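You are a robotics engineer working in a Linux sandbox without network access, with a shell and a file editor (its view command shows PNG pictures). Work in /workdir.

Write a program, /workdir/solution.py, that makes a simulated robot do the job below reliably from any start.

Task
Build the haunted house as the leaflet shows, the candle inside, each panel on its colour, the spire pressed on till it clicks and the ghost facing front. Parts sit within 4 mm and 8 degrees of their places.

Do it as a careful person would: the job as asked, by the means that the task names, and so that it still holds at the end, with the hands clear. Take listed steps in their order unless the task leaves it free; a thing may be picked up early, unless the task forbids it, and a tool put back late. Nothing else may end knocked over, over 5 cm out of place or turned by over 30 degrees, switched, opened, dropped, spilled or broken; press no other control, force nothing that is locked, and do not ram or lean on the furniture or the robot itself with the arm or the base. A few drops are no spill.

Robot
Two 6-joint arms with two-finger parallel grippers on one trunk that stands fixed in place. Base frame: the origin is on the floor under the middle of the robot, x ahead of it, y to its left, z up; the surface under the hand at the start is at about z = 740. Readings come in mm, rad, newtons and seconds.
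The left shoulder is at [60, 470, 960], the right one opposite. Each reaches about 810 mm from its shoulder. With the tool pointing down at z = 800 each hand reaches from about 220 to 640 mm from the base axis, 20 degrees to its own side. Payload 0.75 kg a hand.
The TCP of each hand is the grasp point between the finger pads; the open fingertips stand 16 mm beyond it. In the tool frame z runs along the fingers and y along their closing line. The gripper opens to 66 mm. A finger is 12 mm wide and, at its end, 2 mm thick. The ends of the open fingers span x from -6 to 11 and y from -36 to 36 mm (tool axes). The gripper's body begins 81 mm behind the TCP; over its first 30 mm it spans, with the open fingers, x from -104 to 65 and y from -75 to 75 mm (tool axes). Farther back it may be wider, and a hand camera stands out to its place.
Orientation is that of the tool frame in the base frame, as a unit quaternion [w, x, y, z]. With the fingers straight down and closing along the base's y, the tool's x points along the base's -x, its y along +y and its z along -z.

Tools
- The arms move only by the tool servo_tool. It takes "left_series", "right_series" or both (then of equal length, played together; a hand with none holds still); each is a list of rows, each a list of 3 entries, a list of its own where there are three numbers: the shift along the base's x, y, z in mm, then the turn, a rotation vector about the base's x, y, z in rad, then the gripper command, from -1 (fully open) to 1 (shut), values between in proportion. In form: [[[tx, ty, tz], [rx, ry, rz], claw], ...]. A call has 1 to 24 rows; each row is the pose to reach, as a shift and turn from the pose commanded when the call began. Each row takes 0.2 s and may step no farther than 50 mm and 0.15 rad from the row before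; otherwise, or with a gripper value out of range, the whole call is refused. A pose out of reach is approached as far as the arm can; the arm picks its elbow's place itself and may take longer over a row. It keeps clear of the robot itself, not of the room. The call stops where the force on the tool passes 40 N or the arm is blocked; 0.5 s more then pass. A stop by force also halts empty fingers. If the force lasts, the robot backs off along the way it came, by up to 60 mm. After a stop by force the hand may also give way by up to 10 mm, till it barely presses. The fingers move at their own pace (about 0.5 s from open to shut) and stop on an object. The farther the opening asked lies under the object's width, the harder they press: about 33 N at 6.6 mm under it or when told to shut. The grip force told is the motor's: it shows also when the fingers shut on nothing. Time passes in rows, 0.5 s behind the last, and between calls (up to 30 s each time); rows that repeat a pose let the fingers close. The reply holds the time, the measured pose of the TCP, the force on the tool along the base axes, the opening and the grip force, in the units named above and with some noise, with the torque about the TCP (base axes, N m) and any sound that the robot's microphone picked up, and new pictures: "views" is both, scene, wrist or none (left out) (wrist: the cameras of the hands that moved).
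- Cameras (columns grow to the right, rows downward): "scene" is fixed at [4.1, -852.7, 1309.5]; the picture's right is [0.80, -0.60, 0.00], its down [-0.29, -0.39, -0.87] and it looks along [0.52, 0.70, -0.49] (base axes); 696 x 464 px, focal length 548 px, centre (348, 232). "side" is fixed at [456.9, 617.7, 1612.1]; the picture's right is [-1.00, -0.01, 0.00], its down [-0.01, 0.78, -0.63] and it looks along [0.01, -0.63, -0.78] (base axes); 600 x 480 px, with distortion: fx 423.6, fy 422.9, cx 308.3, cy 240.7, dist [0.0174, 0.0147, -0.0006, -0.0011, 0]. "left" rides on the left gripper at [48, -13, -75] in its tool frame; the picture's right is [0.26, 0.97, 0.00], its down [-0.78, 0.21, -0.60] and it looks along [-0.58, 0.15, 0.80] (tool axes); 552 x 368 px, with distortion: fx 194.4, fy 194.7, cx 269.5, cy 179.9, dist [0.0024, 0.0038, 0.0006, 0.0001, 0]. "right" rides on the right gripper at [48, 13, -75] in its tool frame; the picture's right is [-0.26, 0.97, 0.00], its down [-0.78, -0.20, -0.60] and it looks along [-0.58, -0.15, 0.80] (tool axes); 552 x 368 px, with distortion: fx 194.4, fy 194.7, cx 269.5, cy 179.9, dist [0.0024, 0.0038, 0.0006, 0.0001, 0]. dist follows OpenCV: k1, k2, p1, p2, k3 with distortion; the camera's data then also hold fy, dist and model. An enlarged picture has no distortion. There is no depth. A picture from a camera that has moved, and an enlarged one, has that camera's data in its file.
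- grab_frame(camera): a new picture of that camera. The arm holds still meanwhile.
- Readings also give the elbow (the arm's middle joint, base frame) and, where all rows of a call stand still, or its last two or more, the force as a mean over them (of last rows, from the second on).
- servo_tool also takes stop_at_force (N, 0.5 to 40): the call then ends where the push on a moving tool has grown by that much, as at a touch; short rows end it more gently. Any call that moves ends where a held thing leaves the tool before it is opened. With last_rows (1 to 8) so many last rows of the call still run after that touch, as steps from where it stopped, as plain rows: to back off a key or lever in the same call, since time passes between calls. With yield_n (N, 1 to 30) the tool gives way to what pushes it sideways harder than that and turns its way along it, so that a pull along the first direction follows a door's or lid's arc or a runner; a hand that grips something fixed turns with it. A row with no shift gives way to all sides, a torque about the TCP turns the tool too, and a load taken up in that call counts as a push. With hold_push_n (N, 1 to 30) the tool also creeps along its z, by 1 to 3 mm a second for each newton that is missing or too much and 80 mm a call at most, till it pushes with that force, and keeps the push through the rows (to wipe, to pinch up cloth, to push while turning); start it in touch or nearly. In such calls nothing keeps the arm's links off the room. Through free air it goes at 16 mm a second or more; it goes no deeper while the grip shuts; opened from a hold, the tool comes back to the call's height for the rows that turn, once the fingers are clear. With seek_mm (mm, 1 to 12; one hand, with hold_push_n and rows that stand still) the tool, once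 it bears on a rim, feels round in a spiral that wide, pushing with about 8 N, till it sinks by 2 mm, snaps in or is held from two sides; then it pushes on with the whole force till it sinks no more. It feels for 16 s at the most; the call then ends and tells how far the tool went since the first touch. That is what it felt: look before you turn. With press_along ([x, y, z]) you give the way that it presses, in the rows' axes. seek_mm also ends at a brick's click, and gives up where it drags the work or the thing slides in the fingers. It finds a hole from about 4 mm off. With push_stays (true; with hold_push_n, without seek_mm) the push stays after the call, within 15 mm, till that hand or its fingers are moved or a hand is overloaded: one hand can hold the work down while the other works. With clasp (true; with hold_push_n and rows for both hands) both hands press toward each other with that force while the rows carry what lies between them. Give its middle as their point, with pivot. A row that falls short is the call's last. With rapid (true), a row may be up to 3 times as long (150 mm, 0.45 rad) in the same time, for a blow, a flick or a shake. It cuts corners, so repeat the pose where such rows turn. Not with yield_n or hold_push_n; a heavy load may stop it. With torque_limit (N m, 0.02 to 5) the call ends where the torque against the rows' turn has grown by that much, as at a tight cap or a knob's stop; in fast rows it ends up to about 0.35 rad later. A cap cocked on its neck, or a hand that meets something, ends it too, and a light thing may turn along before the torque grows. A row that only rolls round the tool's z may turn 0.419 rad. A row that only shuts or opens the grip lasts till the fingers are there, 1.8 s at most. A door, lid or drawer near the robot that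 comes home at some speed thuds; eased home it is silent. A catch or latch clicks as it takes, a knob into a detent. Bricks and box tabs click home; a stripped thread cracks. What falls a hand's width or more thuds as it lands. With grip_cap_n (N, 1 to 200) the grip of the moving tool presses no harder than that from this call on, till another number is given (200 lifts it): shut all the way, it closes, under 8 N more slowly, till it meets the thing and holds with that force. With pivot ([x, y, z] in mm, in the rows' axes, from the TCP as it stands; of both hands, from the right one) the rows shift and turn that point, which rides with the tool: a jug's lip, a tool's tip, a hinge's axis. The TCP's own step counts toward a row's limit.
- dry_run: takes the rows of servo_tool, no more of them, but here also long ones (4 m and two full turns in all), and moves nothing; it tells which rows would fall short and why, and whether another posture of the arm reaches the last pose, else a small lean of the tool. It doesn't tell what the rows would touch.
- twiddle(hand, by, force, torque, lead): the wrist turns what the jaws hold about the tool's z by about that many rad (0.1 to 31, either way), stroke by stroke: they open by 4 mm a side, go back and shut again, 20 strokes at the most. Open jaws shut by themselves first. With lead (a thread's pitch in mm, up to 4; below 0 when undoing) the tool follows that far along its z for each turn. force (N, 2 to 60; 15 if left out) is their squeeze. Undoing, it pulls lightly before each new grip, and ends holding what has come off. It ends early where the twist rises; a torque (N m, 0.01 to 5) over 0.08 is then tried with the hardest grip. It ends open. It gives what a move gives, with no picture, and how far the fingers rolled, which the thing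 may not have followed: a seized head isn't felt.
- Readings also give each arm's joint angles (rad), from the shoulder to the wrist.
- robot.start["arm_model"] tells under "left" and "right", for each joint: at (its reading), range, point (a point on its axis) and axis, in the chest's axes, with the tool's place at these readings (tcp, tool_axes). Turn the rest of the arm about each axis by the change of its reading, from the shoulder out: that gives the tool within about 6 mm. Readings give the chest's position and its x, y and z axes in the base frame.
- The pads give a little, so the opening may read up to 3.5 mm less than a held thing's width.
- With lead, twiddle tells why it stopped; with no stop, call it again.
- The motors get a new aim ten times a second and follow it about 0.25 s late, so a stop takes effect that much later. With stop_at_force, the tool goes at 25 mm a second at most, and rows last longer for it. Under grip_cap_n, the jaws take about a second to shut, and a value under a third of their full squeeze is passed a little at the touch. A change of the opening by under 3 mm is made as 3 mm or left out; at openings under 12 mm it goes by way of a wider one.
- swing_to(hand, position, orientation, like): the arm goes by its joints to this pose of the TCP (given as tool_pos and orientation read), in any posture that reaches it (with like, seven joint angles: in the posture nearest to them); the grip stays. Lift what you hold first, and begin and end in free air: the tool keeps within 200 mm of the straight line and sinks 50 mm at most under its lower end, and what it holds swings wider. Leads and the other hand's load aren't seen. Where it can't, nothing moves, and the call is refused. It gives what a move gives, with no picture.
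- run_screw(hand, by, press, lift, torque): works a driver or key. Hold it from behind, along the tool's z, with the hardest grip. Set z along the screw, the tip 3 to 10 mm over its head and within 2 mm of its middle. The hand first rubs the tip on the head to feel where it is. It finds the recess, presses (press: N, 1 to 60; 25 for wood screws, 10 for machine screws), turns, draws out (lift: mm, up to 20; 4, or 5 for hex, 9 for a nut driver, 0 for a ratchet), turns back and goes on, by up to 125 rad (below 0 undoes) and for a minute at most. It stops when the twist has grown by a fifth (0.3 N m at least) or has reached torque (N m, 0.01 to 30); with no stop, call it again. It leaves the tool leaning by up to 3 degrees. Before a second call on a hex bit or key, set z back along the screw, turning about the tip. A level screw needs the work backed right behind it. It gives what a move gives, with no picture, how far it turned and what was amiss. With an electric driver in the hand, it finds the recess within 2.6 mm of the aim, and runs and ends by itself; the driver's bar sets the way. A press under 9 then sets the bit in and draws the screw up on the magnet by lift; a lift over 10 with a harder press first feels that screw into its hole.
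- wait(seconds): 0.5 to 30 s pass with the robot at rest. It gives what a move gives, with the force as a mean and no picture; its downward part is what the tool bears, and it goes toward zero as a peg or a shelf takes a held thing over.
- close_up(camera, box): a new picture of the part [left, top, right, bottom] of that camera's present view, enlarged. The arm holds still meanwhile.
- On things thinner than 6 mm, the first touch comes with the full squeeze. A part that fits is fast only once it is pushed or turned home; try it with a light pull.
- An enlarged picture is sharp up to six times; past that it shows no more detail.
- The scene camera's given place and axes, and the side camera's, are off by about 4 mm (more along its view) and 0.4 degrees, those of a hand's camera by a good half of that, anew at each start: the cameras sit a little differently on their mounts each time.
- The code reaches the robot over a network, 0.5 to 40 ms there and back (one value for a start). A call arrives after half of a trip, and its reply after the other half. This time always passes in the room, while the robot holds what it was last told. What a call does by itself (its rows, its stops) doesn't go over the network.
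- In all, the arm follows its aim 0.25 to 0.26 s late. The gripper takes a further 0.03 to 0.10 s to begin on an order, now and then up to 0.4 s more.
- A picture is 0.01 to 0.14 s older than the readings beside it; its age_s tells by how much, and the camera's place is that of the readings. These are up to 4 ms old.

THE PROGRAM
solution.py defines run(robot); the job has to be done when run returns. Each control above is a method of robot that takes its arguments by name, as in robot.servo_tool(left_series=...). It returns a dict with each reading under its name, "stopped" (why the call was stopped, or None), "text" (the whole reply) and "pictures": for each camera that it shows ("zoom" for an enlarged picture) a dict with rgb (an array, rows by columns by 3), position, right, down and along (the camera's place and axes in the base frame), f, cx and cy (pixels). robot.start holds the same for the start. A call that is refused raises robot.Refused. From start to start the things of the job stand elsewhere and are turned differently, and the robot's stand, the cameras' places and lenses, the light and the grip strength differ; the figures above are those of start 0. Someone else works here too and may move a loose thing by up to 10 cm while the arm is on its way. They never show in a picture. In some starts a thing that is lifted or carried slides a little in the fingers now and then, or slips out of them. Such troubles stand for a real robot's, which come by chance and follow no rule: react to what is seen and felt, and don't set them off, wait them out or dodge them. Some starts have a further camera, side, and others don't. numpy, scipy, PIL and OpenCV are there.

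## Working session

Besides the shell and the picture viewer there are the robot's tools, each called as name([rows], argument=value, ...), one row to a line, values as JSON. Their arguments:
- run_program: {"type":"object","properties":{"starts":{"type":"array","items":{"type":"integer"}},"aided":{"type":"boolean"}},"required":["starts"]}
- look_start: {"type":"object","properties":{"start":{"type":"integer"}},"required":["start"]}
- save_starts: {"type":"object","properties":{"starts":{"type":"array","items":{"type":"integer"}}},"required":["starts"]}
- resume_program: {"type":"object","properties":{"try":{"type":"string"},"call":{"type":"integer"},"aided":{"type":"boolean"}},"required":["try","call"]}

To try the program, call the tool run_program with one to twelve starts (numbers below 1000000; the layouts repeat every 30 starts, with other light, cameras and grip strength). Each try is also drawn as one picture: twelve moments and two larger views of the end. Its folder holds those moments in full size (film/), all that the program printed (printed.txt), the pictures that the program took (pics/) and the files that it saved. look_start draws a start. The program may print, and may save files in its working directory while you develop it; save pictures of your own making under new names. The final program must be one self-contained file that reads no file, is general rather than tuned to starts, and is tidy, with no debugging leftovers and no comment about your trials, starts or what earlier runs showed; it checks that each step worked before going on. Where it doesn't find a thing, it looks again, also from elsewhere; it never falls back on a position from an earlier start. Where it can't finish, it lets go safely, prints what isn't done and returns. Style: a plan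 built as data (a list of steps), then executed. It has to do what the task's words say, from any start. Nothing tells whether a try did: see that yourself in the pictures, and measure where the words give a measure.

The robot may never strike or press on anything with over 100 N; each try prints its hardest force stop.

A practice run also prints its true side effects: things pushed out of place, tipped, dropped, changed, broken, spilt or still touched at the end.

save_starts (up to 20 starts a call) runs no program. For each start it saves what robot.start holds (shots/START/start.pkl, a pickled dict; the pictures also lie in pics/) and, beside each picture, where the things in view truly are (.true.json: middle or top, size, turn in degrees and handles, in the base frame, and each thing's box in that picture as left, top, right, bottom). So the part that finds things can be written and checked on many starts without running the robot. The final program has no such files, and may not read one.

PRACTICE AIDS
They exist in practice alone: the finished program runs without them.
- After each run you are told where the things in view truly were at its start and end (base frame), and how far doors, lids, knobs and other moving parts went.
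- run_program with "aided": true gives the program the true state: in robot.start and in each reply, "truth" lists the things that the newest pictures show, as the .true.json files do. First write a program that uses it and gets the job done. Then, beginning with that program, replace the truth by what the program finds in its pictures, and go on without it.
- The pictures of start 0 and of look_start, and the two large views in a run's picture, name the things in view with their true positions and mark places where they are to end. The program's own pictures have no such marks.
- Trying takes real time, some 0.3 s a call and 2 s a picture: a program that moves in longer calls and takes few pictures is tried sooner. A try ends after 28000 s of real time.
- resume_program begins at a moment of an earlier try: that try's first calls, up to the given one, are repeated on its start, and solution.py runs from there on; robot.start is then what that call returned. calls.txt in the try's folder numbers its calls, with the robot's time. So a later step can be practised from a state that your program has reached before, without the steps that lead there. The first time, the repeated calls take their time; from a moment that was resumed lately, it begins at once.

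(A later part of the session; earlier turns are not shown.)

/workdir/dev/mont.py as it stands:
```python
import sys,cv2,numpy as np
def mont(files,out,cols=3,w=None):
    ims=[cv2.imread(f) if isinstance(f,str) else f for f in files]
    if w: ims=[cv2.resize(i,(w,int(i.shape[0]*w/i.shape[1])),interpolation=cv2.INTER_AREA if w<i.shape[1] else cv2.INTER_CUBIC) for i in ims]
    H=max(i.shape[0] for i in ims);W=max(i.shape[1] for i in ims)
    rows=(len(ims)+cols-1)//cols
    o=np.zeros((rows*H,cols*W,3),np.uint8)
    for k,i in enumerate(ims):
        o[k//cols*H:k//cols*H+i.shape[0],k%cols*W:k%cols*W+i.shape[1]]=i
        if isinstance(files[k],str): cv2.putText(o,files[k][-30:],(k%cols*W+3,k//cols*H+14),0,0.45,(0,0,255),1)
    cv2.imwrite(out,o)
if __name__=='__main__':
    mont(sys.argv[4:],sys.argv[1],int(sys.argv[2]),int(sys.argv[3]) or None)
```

```bash
cd /workdir && awk '/===== install ghost/,0' runs/027_start135/log.txt | cut -c1-140 | grep -v -E 'rack sh' | head -90
```

```text
1338 ===== install ghost 629 cpu 70
1343 route ghost 6.5 [('right', array([531., -30., 752.])), ('left', array([418., 113., 772.]))]
1358   p197 r ghost sh 0.98 n 98 su 1 [ 0.3  0.1 -0.2 -0.2  0.3  0.2]
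1360   p198 r ghost sh 0.95 n 93 su 0 [-0.  -0.2 -0.2 -0.2  0.1 -0.1]
1362   p199 r ghost sh 0.93 n 90 su 0 [-0.1 -0.3 -0.2 -0.   0.1 -0. ]
1363 reach miss [-0.3 -0.2  1. ] [-0.1  0.  -0.3]
1365 grip 26.7 [-0.3 -0.   1.   0.  -0.1  0. ]
1368 lifted [ 0.5  0.2 29.9] [-0.4 -0.4 -2.3]
1369   p200 r ghost sh 0.82 n 47 su 0 [-0.2 -0.6  0.3 -0.3  0.2 -0. ]
1369   p200 r ghost sh 0.82 n 47 su 0 [-0.2 -0.6  0.3 -0.1  0.2 -0.1]
1369   p200 r ghost sh 0.71 n 42 su 0 [-0.3 -1.2  0.  -1.8  0.8  0.5]
1384   p201 l ghost sh 0.87 n 95 su 0 [ 0.2 -0.5 -0.  -1.2  0.6  0.1]
1385   p202 r ghost sh 0.80 n 59 su 0 [ 0.1  0.4 -0.3  0.5  0.1 -0. ]
1386 miss 16 [ -0.6  -0.7 -17.9] [0.1 0.  0.3]
1388   p203 l ghost sh 0.83 n 90 su 0 [-0.1 -0.6 -0.3 -0.6  0.2 -0. ]
1388   p203 l ghost sh 0.82 n 88 su 0 [-0.  -0.7 -0.3 -0.9  0.1 -0.1]
1388   p203 l ghost sh 0.83 n 90 su 0 [-0.1 -0.5 -0.2 -1.   0.1  0.3]
1389   p204 r ghost sh 0.85 n 60 su 0 [ 0.3  0.5 -0.1  0.5 -0.  -0. ]
1389 miss 10 [-1.   0.9 -7.8] [ 0.2 -0.4  0.1]
1390 miss 6 [-0.4 -1.3 -7.4] [0.  0.1 0. ]
1391 miss 3 [-0.6  0.8 -3.7] [-0.  -0.2  0.2]
1392    at 0 left [-0.1 -1.   0.3] [-3.2 -2.7  3.1]
1393   p205 l ghost sh 0.81 n 83 su 0 [ 0.3 -0.  -0.3 -0.4  0.  -0.1]
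1393   p205 l ghost sh 0.82 n 80 su 0 [ 0.4 -0.1 -0.2 -0.8 -0.2  0.1]
1393   p205 l ghost sh 0.82 n 83 su 0 [ 0.4 -0.1 -0.1 -1.  -0.2 -0.2]
1393 is down [ 0.  -1.   0.2 -0.4  0.2 -0.2]
1399   p206 l ghost sh 0.74 n 97 su 0 [-0.  -0.6  0.3 -0.6 -0.2 -0.1]
1399   p206 l ghost sh 0.73 n 99 su 0 [-0.1 -0.4  0.7 -1.4 -0.4  0.4]
1399   p206 l ghost sh 0.80 n 101 su 0 [-0.1 -0.2  1.1 -2.2 -0.7  1.1]
1400   p207 r ghost sh 0.89 n 100 su 1 [ 0.3 -0.1  0.1  0.7  0.3 -0. ]
1400 route ghost 1.3 [('left', array([418., 114., 772.]))]
1408   p208 l ghost sh 0.80 n 77 su 0 [-0.1 -0.3 -0.2 -0.2  0.1  0.1]
1408   p208 l ghost sh 0.81 n 78 su 0 [-0.1 -0.4 -0.3 -0.2  0.1  0.2]
1408   p208 l ghost sh 0.81 n 78 su 0 [-0.1 -0.4 -0.3 -0.2  0.1  0.5]
1410   p209 l ghost sh 0.00 n 1 su 0 [ 0.4  0.2 -0.1 -0.   0.   0. ]
1410   p209 l ghost sh 0.00 n 0 su 0 [ 0.2  0.  -0.  -0.   0.  -0. ]
1410   p209 l ghost sh 0.11 n 12 su 8 [-22.7   2.9  -0.2  -0.   -0.1   0.4]
1410 TROUBLE the ghost is not where it was
1420   p210 r ghost sh 0.09 n 8 su 8 [ 3.8  0.4  0.2  0.  -0.1 -0.1]
1420   p210 r ghost sh 0.21 n 14 su 2 [ 4.7 -1.9 -0.2  0.   0.   0.3]
1420   p210 r ghost sh 0.12 n 22 su 6 [-0.6 19.   0.3  0.   0.1  0.1]
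1420   p210 r ghost sh 0.84 n 62 su 0 [ 0.8 -1.7 -0.1 -0.  -0.   0.6]
1420   p210 r ghost sh 0.49 n 32 su 1 [-1.3  5.1  0.1  0.1 -0.  -0.9]
1420   p210 r ghost sh 0.16 n 16 su 1 [ 0.7 -3.3 -0.2  0.3 -0.3  0.4]
1420   p210 r ghost sh 0.85 n 66 su 0 [-0.1 -0.   0.  -0.1 -0.1  0.1]
1420 route ghost inf [('left', array([418., 114., 772.]))]
1434 route ghost inf [('left', array([313., 122., 784.]))]
1434 TROUBLE there is no way to move the ghost
1435 route ghost inf [('left', array([418., 114., 772.]))]
1448 route ghost inf [('left', array([313., 122., 784.]))]
1448 TROUBLE there is no way to move the ghost
1448 route ghost inf [('left', array([418., 114., 772.]))]
1460 route ghost inf [('left', array([313., 122., 784.]))]
1460 TROUBLE there is no way to move the ghost
1460 route ghost inf [('left', array([418., 114., 772.]))]
1472 route ghost inf [('left', array([313., 122., 784.]))]
1472 TROUBLE there is no way to move the ghost
1472 route ghost inf [('left', array([418., 114., 772.]))]
1485 route ghost inf [('left', array([313., 122., 784.]))]
1485 TROUBLE there is no way to move the ghost
1485 route ghost inf [('left', array([418., 114., 772.]))]
1497 route ghost inf [('left', array([313., 122., 784.]))]
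1497 TROUBLE there is no way to move the ghost
1498 route ghost inf [('left', array([418., 114., 772.]))]
1510 route ghost inf [('left', array([313., 122., 784.]))]
1510 TROUBLE there is no way to move the ghost
1511 route ghost inf [('left', array([418., 114., 772.]))]
1522 route ghost inf [('left', array([313., 122., 784.]))]
1522 TROUBLE there is no way to move the ghost
1540 END 677 cpu 174
```

```bash
cd /workdir && python dev/mont.py /tmp/m.png 3 600 runs/027_start135/fit/{205,206,207,208,209,210}.jpg runs/027_start134/fit/{196,198,199,211,217,218}.jpg
```

```text
(no output)
```

View /tmp/m.png

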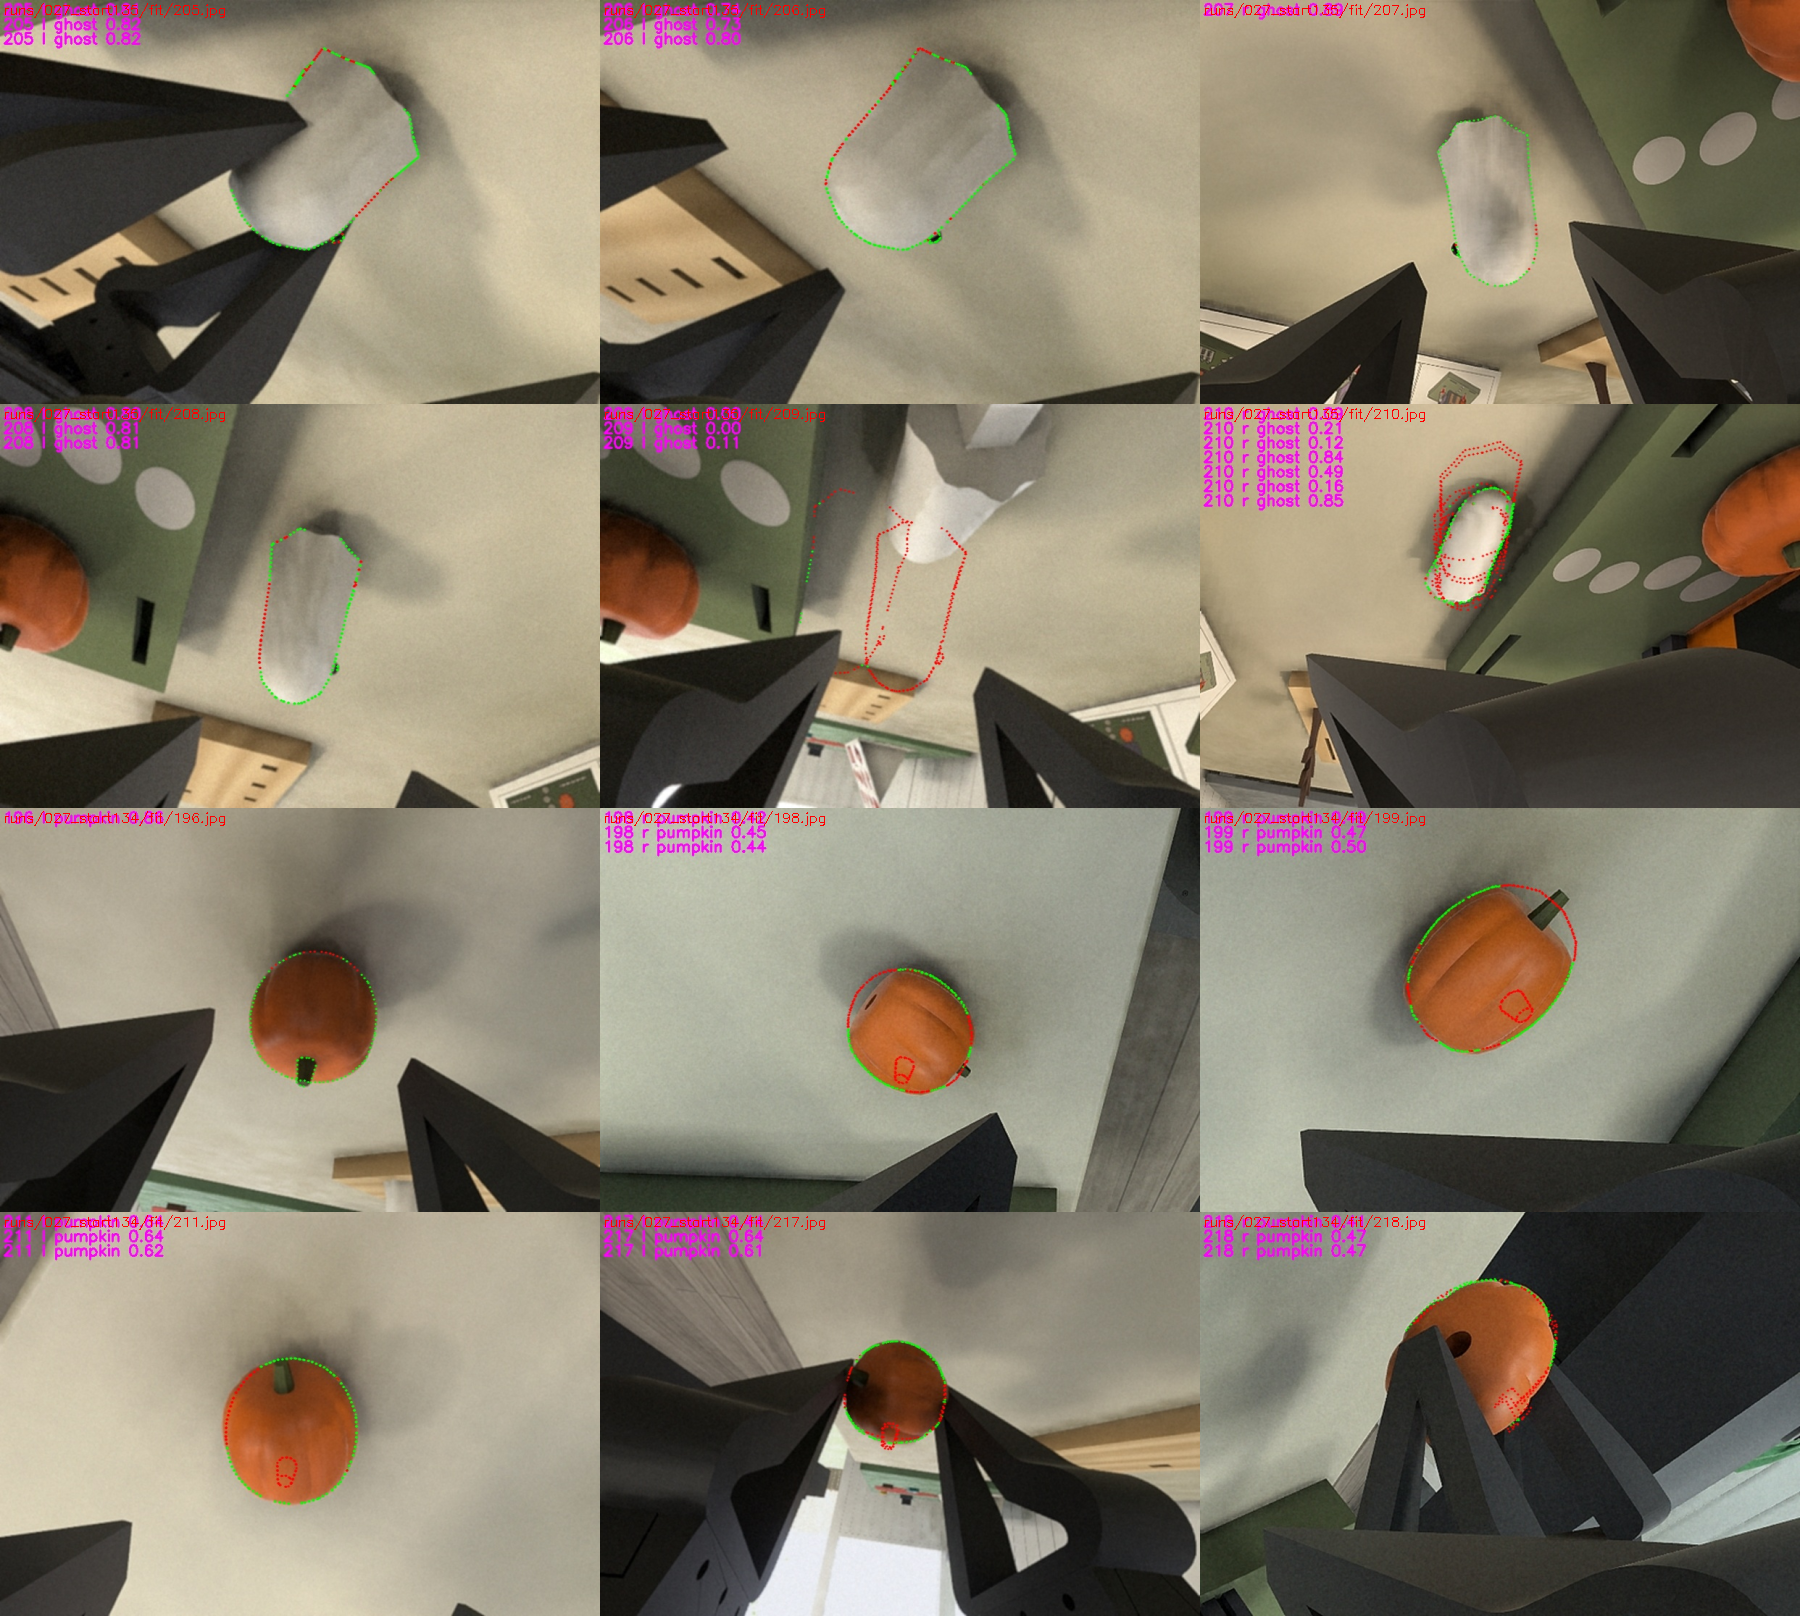

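```bash
cd /workdir && for r in 126 127 128 133; do echo == $r; awk '/===== install fence 1/,/===== install fence 2/' runs/027_start$r/log.txt | grep -v -E 'rack sh|base sh' | grep -B7 TROUBLE | cut -c1-110 | tail -26; done
```

```text
== 126
1717    at 0 left [-0.4  2.5  0.8] [-2.5  5.6 11.3]
1717   p262 r fence 1 sh 0.31 n 51 su 4 [ 0.6 -1.2  1.9 -3.8 -1.4  0.1]
1718   p262 r fence 1 sh 0.97 n 107 su 2 [ 1.  -2.   4.8 -8.7 -3.2 -0. ]
1718 is down [ 0.3  0.6  5.4 -8.4 -2.8 -0.1]
1725 miss 16 [ -0.4  -0.4 -15.6] [-0.1  0.1 -0.2]
1727   p263 r fence 1 sh 0.96 n 157 su 0 [-0.  -0.4  0.5 -0.2  0.2 -0. ]
1728   p264 l fence 1 sh 0.93 n 15 su 0 [-0.1  0.  -0.   0.   0.   0. ]
1728 TROUBLE the fence 1 has slid in the fingers
--
1753    at 0 left [-0.4  2.5  1.2] [-2.8  6.1 16.5]
1754   p269 r fence 1 sh 0.20 n 20 su 1 [ 0.  -0.4  0.8 -1.6 -0.6 -0. ]
1754   p269 r fence 1 sh 0.94 n 71 su 2 [ 0.9 -2.4  5.1 -9.9 -3.6 -0.1]
1754 is down [ 0.4  0.3  6.1 -9.4 -3.4  0. ]
1762 miss 16 [ -0.5  -0.3 -15.2] [-0.2  0.1  0.1]
1764   p270 r fence 1 sh 0.96 n 105 su 0 [-0.1 -0.  -0.   0.1  0.1  0. ]
1765   p271 l fence 1 sh 1.00 n 26 su 0 [ 0.  -0.3  0.2 -0.  -0.  -0.1]
1765 TROUBLE the fence 1 has slid in the fingers
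--
1882    at 0 left [-0.5  2.7  1. ] [-5.  12.2 12.9]
1883   p293 r fence 1 sh 0.34 n 33 su 3 [ 0.4 -1.3  0.9 -2.8 -1.1 -0.4]
1883   p293 r fence 1 sh 0.97 n 71 su 2 [ 0.8 -2.2  4.6 -8.8 -3.1 -0.3]
1883 is down [ 0.1  0.8  5.3 -8.2 -2.9 -0.3]
1890 miss 16 [ -0.   -1.1 -16.6] [-0.1  0.2  0.1]
1892   p294 r fence 1 sh 0.91 n 95 su 0 [0.2 0.3 0.1 0.2 0.  0.1]
1893   p295 l fence 1 sh 1.00 n 21 su 0 [-0.1 -0.4  0.3 -0.   0.  -0. ]
1893 TROUBLE the fence 1 has slid in the fingers
== 127
1617    at 0 left [ 1.5 -2.4  1.4] [-6.4 -9.  12.1]
1618   p241 l fence 1 sh 0.49 n 71 su 1 [-0.2 -0.2  0.9  1.1 -0.2  0. ]
1618   p241 l fence 1 sh 0.95 n 144 su 2 [ 0.3  2.3  4.2  8.9 -1.3  0.5]
1618 is down [ 2.  -0.1  5.6  8.9 -1.3  0.2]
1625 miss 16 [  1.5   0.4 -14.5] [ 0.1 -0.2  0. ]
1627   p242 l fence 1 sh 0.93 n 171 su 0 [-0.2  0.3  0.2  0.2  0.1 -0.1]
1628   p243 r fence 1 sh 0.93 n 26 su 1 [-0.2  0.5  0.6 -0.   0.   0. ]
1628 TROUBLE the fence 1 has slid in the fingers
== 128
1588    at 0 left [-3.3  0.3  0.7] [-4.8 -3.6 20.1]
1589   p225 l fence 1 sh 0.28 n 62 su 0 [-0.4  0.  -0.8  0.   0.3  0. ]
1589   p225 l fence 1 sh 0.91 n 215 su 2 [  3.3  -0.5   5.6   0.1 -10.1   0.1]
1589 is down [-0.3  0.2  6.2 -0.1 -9.5  0.4]
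1596 miss 16 [  0.4   0.  -17.3] [-0.1 -0.1  0.2]
1598   p226 l fence 1 sh 0.92 n 218 su 1 [ 0.1 -0.5 -0.   0.2  0.2 -0. ]
1599   p227 r fence 1 sh 0.92 n 96 su 1 [-0.2 -0.   0.2 -0.5 -0.1  0. ]
1599 TROUBLE the fence 1 has slid in the fingers
== 133
1557    at 0 left [-0.   2.9  0.6] [-2.9 11.2  9.9]
1557   p245 r fence 1 sh 0.26 n 35 su 3 [ 0.4 -1.3 -1.   0.8 -0.2 -0.2]
1557   p245 r fence 1 sh 0.96 n 105 su 2 [  0.5  -2.4   5.2 -10.2  -0.4  -0. ]
1557 is down [ 0.3  0.8  5.7 -9.5 -0.5 -0.1]
1564 miss 16 [  0.8  -0.  -16.6] [-0.1 -0.1 -0.1]
1566   p246 r fence 1 sh 0.97 n 139 su 0 [ 0.2 -0.4 -0.1 -0.1  0.1  0. ]
1567   p247 l fence 1 sh 0.95 n 19 su 0 [-0.1 -0.1  0.1  0.  -0.   0. ]
1567 TROUBLE the fence 1 has slid in the fingers
--
1597    at 0 left [1.3 2.3 0.8] [-1.5  5.7  5.9]
1598   p252 r fence 1 sh 0.43 n 43 su 3 [ 0.4 -1.1  1.9 -3.2 -0.1  0.2]
1598   p252 r fence 1 sh 0.93 n 81 su 1 [ 0.4 -2.5  5.  -8.6 -0.5  0.2]
1598 is down [ 1.8 -0.1  5.7 -8.3 -0.7  0.4]
1604 miss 16 [ -0.3  -0.9 -16.4] [-0.1 -0.   0.1]
1606   p253 r fence 1 sh 0.96 n 97 su 0 [-0.1 -0.6  0.1 -0.4  0.1 -0.1]
1607   p254 l fence 1 sh 0.89 n 15 su 0 [-0.1 -0.5  0.4 -0.  -0.  -0.1]
1607 TROUBLE the fence 1 has slid in the fingers
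```

```bash
cd /workdir; wc -l src/*.py; ls runs | tail -15
```

```text
   238 src/a_math.py
   202 src/b_models.py
   370 src/c_world.py
   254 src/d_see.py
   118 src/e_scene.py
   187 src/f_move.py
   345 src/g_find.py
   269 src/h_route.py
   289 src/i_handle.py
   218 src/j_build.py
    39 src/z_plan.py
  2529 total
026_start118
026_start119
026_start124
027_start125
027_start126
027_start127
027_start128
027_start129
027_start130
027_start131
027_start132
027_start133
027_start134
027_start135
027_start148
```

```bash
cd /workdir; cat src/j_build.py src/z_plan.py
```

```text
# ---------------------------------------------------------------- the job

SHIFT_ALLOWED, TURN_ALLOWED, TRIES = 3.2, 6.5 * DEG, 10


@dataclass
class Step:
    action: str
    part: str
    seat: tuple = None      # x, y, z and the turn in degrees, in the base's frame
    handle: str = None      # the part by which a board is slid
    leash: float = 0.0      # how far it may be slid


class Builder:
    """Carries out the steps of a plan."""

    def __init__(self, robot, plan):
        self.scene = scene = Scene(robot)
        self.mover, self.router = Mover(scene), Router(scene)
        self.finder = Finder(scene, self.mover)
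        self.handler = Handler(scene, self.mover, self.finder)
        self.base = scene.things['base']
        self.seats = {scene.things[step.part]: flat_pose(*step.seat[:3], step.seat[3] * DEG) for step in plan if step.seat}

    def persist(self, attempt, failure):
        """Repeats an attempt until it tells that all is well."""
        for _ in range(TRIES):
            try:
                if attempt():
                    return
            except Trouble as trouble:
                print(f'{trouble}; trying again')
                L('TROUBLE', trouble)
                if isinstance(trouble, Lost):
                    trouble.thing.missed = True
        raise Stuck(failure)

    def locate(self, *things):
        for thing in things:
            thing.missed &= thing.holder not in self.scene.arms
            if (thing.missed or not thing.found) and not (self.finder.find_again(thing) or self.finder.find_again(thing)):
                raise Stuck(f'the {thing.name} is nowhere to be seen')

    def seated(self, thing):
        """Whether a part has been seen to sit in its place."""
        if not thing.found or thing.missed or thing.holder in self.scene.arms or thing.model.snap and not thing.fast:
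            return False
        local, model = inverse(self.base.pose) @ thing.pose, thing.model
        turn = min(norm(gap(T, self.seats[thing])[3:]) for T in model.alike(local, 180))
        return norm(apply(local, model.middle) - apply(self.seats[thing], model.middle)) < SHIFT_ALLOWED and turn < TURN_ALLOWED

    def open_jobs(self):
        return [(thing, seat) for thing, seat in self.seats.items() if thing.found and not self.seated(thing)]

    # moving parts

    def plan_route(self, thing, ends, shunned, **wishes):
        holds, cost = self.router.route(thing, ends, shunned, **wishes)
        L('route', thing.name, round(cost, 1), [(hold.arm.side, hold.end[:3, 3].round()) for hold in holds])
        if not np.isfinite(cost):
            raise NoWay(f'there is no way to move the {thing.name}')
        return holds

    def pick_up(self, thing, hold, shunned):
        if thing.holder not in self.scene.arms:
            shunned.append(hold)
            self.handler.take(thing, hold)

    def set_down(self, arm, T):
        """Stands the held thing on the lawn or on the table."""
        host = self.base if T[2, 3] + arm.held.model.low[2] > BOARD_Z else None
        self.handler.put(arm, host, inverse(frame_of(host)) @ T, 0)

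    def carry(self, thing, shunned):
        """Takes a part to its seat, or to where it is set down on its way there."""
        before, model = self.base.pose, thing.model
        try:
            holds = self.plan_route(thing, [before @ self.seats[thing]], shunned)
        except NoWay:
            if model.stands:
                return self.stand_aside(thing, shunned, towards=(before @ self.seats[thing])[:3, 3])
            if thing.holder in self.scene.arms:
                return self.put_back(thing)
            raise
        if model.snap and thing.holder is self.base and norm(thing.local[:3, 3] - self.seats[thing][:3, 3]) < 2 * model.snap:
            return self.handler.press_again(thing, holds[0])
        self.pick_up(thing, holds[0], shunned)
        if thing.name == 'ghost' and not model.turns:
            return self.show_face(holds[0].arm, shunned)
        if len(holds) > 1 and model.stands:
            return self.set_down(holds[0].arm, holds[0].end)
        if len(holds) > 1:
            self.handler.pass_on(thing, *holds)
        self.handler.put(holds[-1].arm, self.base, inverse(before) @ holds[-1].end, model.entry)

    def stand_aside(self, thing, shunned, spots=None, towards=None):
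        """Stands a thing on one of these spots, or else on a free one where it has not been."""
        been = [thing.pose] + [hold.start for hold in shunned]
        spots = spots or [T for T in self.router.free_spots(thing) if all(norm((T - other)[:3, 3]) > 35 for other in been)]
        holds = self.plan_route(thing, spots, shunned, direct=True, towards=towards)
        self.pick_up(thing, holds[0], shunned)
        self.set_down(holds[0].arm, holds[0].end)

    def put_back(self, thing):
        """Takes the held thing back to where it came from, or to any free place for its like in that rack."""
        host, spot = thing.home
        places = [place for name, place in RACKED.get(host and host.name, {}).items()
                  if np.allclose(self.scene.things[name].model.high, thing.model.high)
                  and all(norm(part.local[:3, 3] - place) > 10 for part in self.scene.family(host)[1:])]
        before = frame_of(host)
        holds = self.plan_route(thing, [before @ T for T in [*map(pose, places)] or [spot]], [])
        if len(holds) > 1:
            self.handler.pass_on(thing, *holds)
        self.handler.put(holds[-1].arm, host, inverse(before) @ holds[-1].end, 0 if host is None else min(thing.model.entry, 14))

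    # the ghost's face

    def look_for_face(self, ghost):
        """Looks at the standing ghost from more sides."""
        arm, seen = self.finder.viewer(ghost.pose[:3, 3]), []
        while len(seen) < 3 and not ghost.model.turns and ghost.pose[2, 2] > 0.9:
            if self.mover.watch(arm, landmarks(ghost), 190, slope=28, bias=away_from(seen)):
                self.handler.look_at(arm, ghost, NUDGED)
            seen.append(self.finder.sight(arm, ghost))

    def show_face(self, arm, shunned):
        """Shows the held ghost to the other hand, and stands it elsewhere if its face stays hidden."""
        ghost, other = arm.held, self.scene.other(arm)
        for swing in (0, 35, -35):
            if not ghost.model.turns:
                tool = pose((400, arm.flank * 90, 980), tool_axes((swing - 65 * arm.flank) * DEG, 60 * DEG))
                self.mover.make_way(arm, [arm.posture(tool)])
                self.mover.travel(arm, arm.posture(tool))
                front = unit(tool_axes(-65 * arm.flank * DEG, 100 * DEG)[:, 2])
                if self.mover.watch(other, landmarks(ghost), 190, slope=20, bias=lambda sights: 5 * (1 + sights @ front)):
                    self.handler.look_at(other, ghost, SLID)
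        if not ghost.model.turns:
            self.stand_aside(ghost, shunned, towards=self.base.pose[:3, 3])

    # the steps

    def survey(self, step):
        self.finder.survey()

    def install(self, step):
        thing, shunned = self.scene.things[step.part], []

        def attempt():
            self.locate(self.base, thing)
            if thing.name == 'ghost' and thing.holder not in self.scene.arms:
                self.look_for_face(thing)
            if not self.seated(thing):
                self.carry(thing, shunned)
            return self.seated(thing)

        self.persist(attempt, f'the {thing.name} is not in its place')

    def slide(self, step):
        """Slides a board to where the hands reach better, if that is worth it; the pumpkin makes room."""
        host, handle, pumpkin = (self.scene.things[name] for name in (step.part, step.handle, 'pumpkin'))
        home, moves, shunned = host.pose, [], []

        def attempt():
            self.locate(host, handle, pumpkin)
            if len(moves) > 2:
                return True
            move, gain = self.router.best_tow(self.open_jobs(), host, handle, home, step.leash, [pumpkin])
            L('tow', gap(host.pose, move @ host.pose) * [1, 1, 1, 57, 57, 57], gain)
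            if gain <= 0:
                return True
            swept = Space([(between(host.pose, move @ host.pose, share), host.model) for share in (0.35, 0.7, 1)], 0)
            if pumpkin.holder is not host and swept.clearance([(pumpkin.pose, pumpkin.model)], 8) < 8:
                self.stand_aside(pumpkin, shunned, self.router.spots_to_wait(pumpkin, self.seats, move, swept))
            moves.append(move)
            self.handler.tow(host, handle, *self.router.tow_hold(host, handle, move))
            host.missed = True
            return False

        self.persist(attempt, f'the {host.name} cannot be slid')

    def inspect(self, step):
        """Looks the house over from both sides, and puts back what is not in its place."""
        points, shares = np.concatenate([landmarks(part) for part in self.seats]), {}
        for arm in self.scene.arms:
            self.mover.park(self.scene.other(arm))
            for slope in (25, 50):
                if self.finder.look_from_elsewhere(arm, points, 330, slope=slope, through=self.scene.present()):
                    picture = self.scene.picture(arm, around(points, 20))
                    self.finder.track(picture, self.base, NUDGED)
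                    for part in self.seats:
                        fit = self.scene.fit(picture, part)
                        if fit.edges and len(fit.edges) > 40:
                            shares[part] = max(shares.get(part, 0), fit.share)
        L('INSPECT', {part.name: round(float(share), 2) for part, share in shares.items()})
        for part in self.seats:
            part.missed = shares.get(part, 1) < 0.7
            self.install(Step('install', part.name))

    def put_away(self, arm):
        """Stands the held thing somewhere or puts it back, or else lays it on the table."""
        for _ in range(2):
            with contextlib.suppress(Trouble):
                if arm.held:
                    self.stand_aside(arm.held, []) if arm.held.model.stands else self.put_back(arm.held)
        if arm.held:
            self.handler.lay_down(arm)

    def rest(self):
        """Puts down what the hands hold, and takes them clear."""
        for arm, action in itertools.product(self.scene.arms, (self.put_away, self.mover.park)):
            try:
                if arm.held or action != self.put_away:
                    action(arm)
            except (Trouble, self.scene.robot.Refused) as trouble:
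                print(trouble)


PLAN = [
    Step('survey', 'base'),
    Step('install', 'candle', (0, 40, -14, 0)),
    Step('slide', 'base', handle='candle', leash=180),
    Step('install', 'post 1', (-50, -10, 0, 0)),
    Step('install', 'post 2', (50, -10, 0, 0)),
    Step('install', 'post 3', (-50, 90, 0, 0)),
    Step('install', 'post 4', (50, 90, 0, 0)),
    Step('slide', 'panel rack', handle='purple panel', leash=44),
    Step('install', 'yellow panel', (-50, 40, 0, 90)),
    Step('install', 'green panel', (0, 90, 0, 0)),
    Step('install', 'orange panel', (0, -10, 0, 0)),
    Step('install', 'purple panel', (50, 40, 0, 90)),
    Step('install', 'ceiling', (0, 40, 100, 0)),
    Step('install', 'roof', (0, 40, 106, 0)),
    Step('install', 'spire', (0, 40, 176, 0)),
    Step('install', 'pumpkin', (-50, -56, 0, 0)),
    Step('install', 'ghost', (106, -25.6, 0, 0)),
    Step('install', 'tree', (-108, 40, 0, 0)),
    Step('install', 'fence 1', (-85, -95, 0, 0)),
    Step('install', 'fence 2', (85, -95, 0, 0)),
    Step('inspect', 'base'),
]


def run(robot):
    builder = Builder(robot, PLAN)
    for number, step in enumerate(PLAN):
        try:
            L('=====', step.action, step.part, builder)
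            getattr(builder, step.action)(step)
        except (Stuck, Trouble, robot.Refused) as trouble:
            print(f'Stopped: {trouble}. Not done:', ', '.join(f'{left.action} {left.part}' for left in PLAN[number:]))
            break
    else:
        print('The haunted house is built.')
    builder.rest()
```

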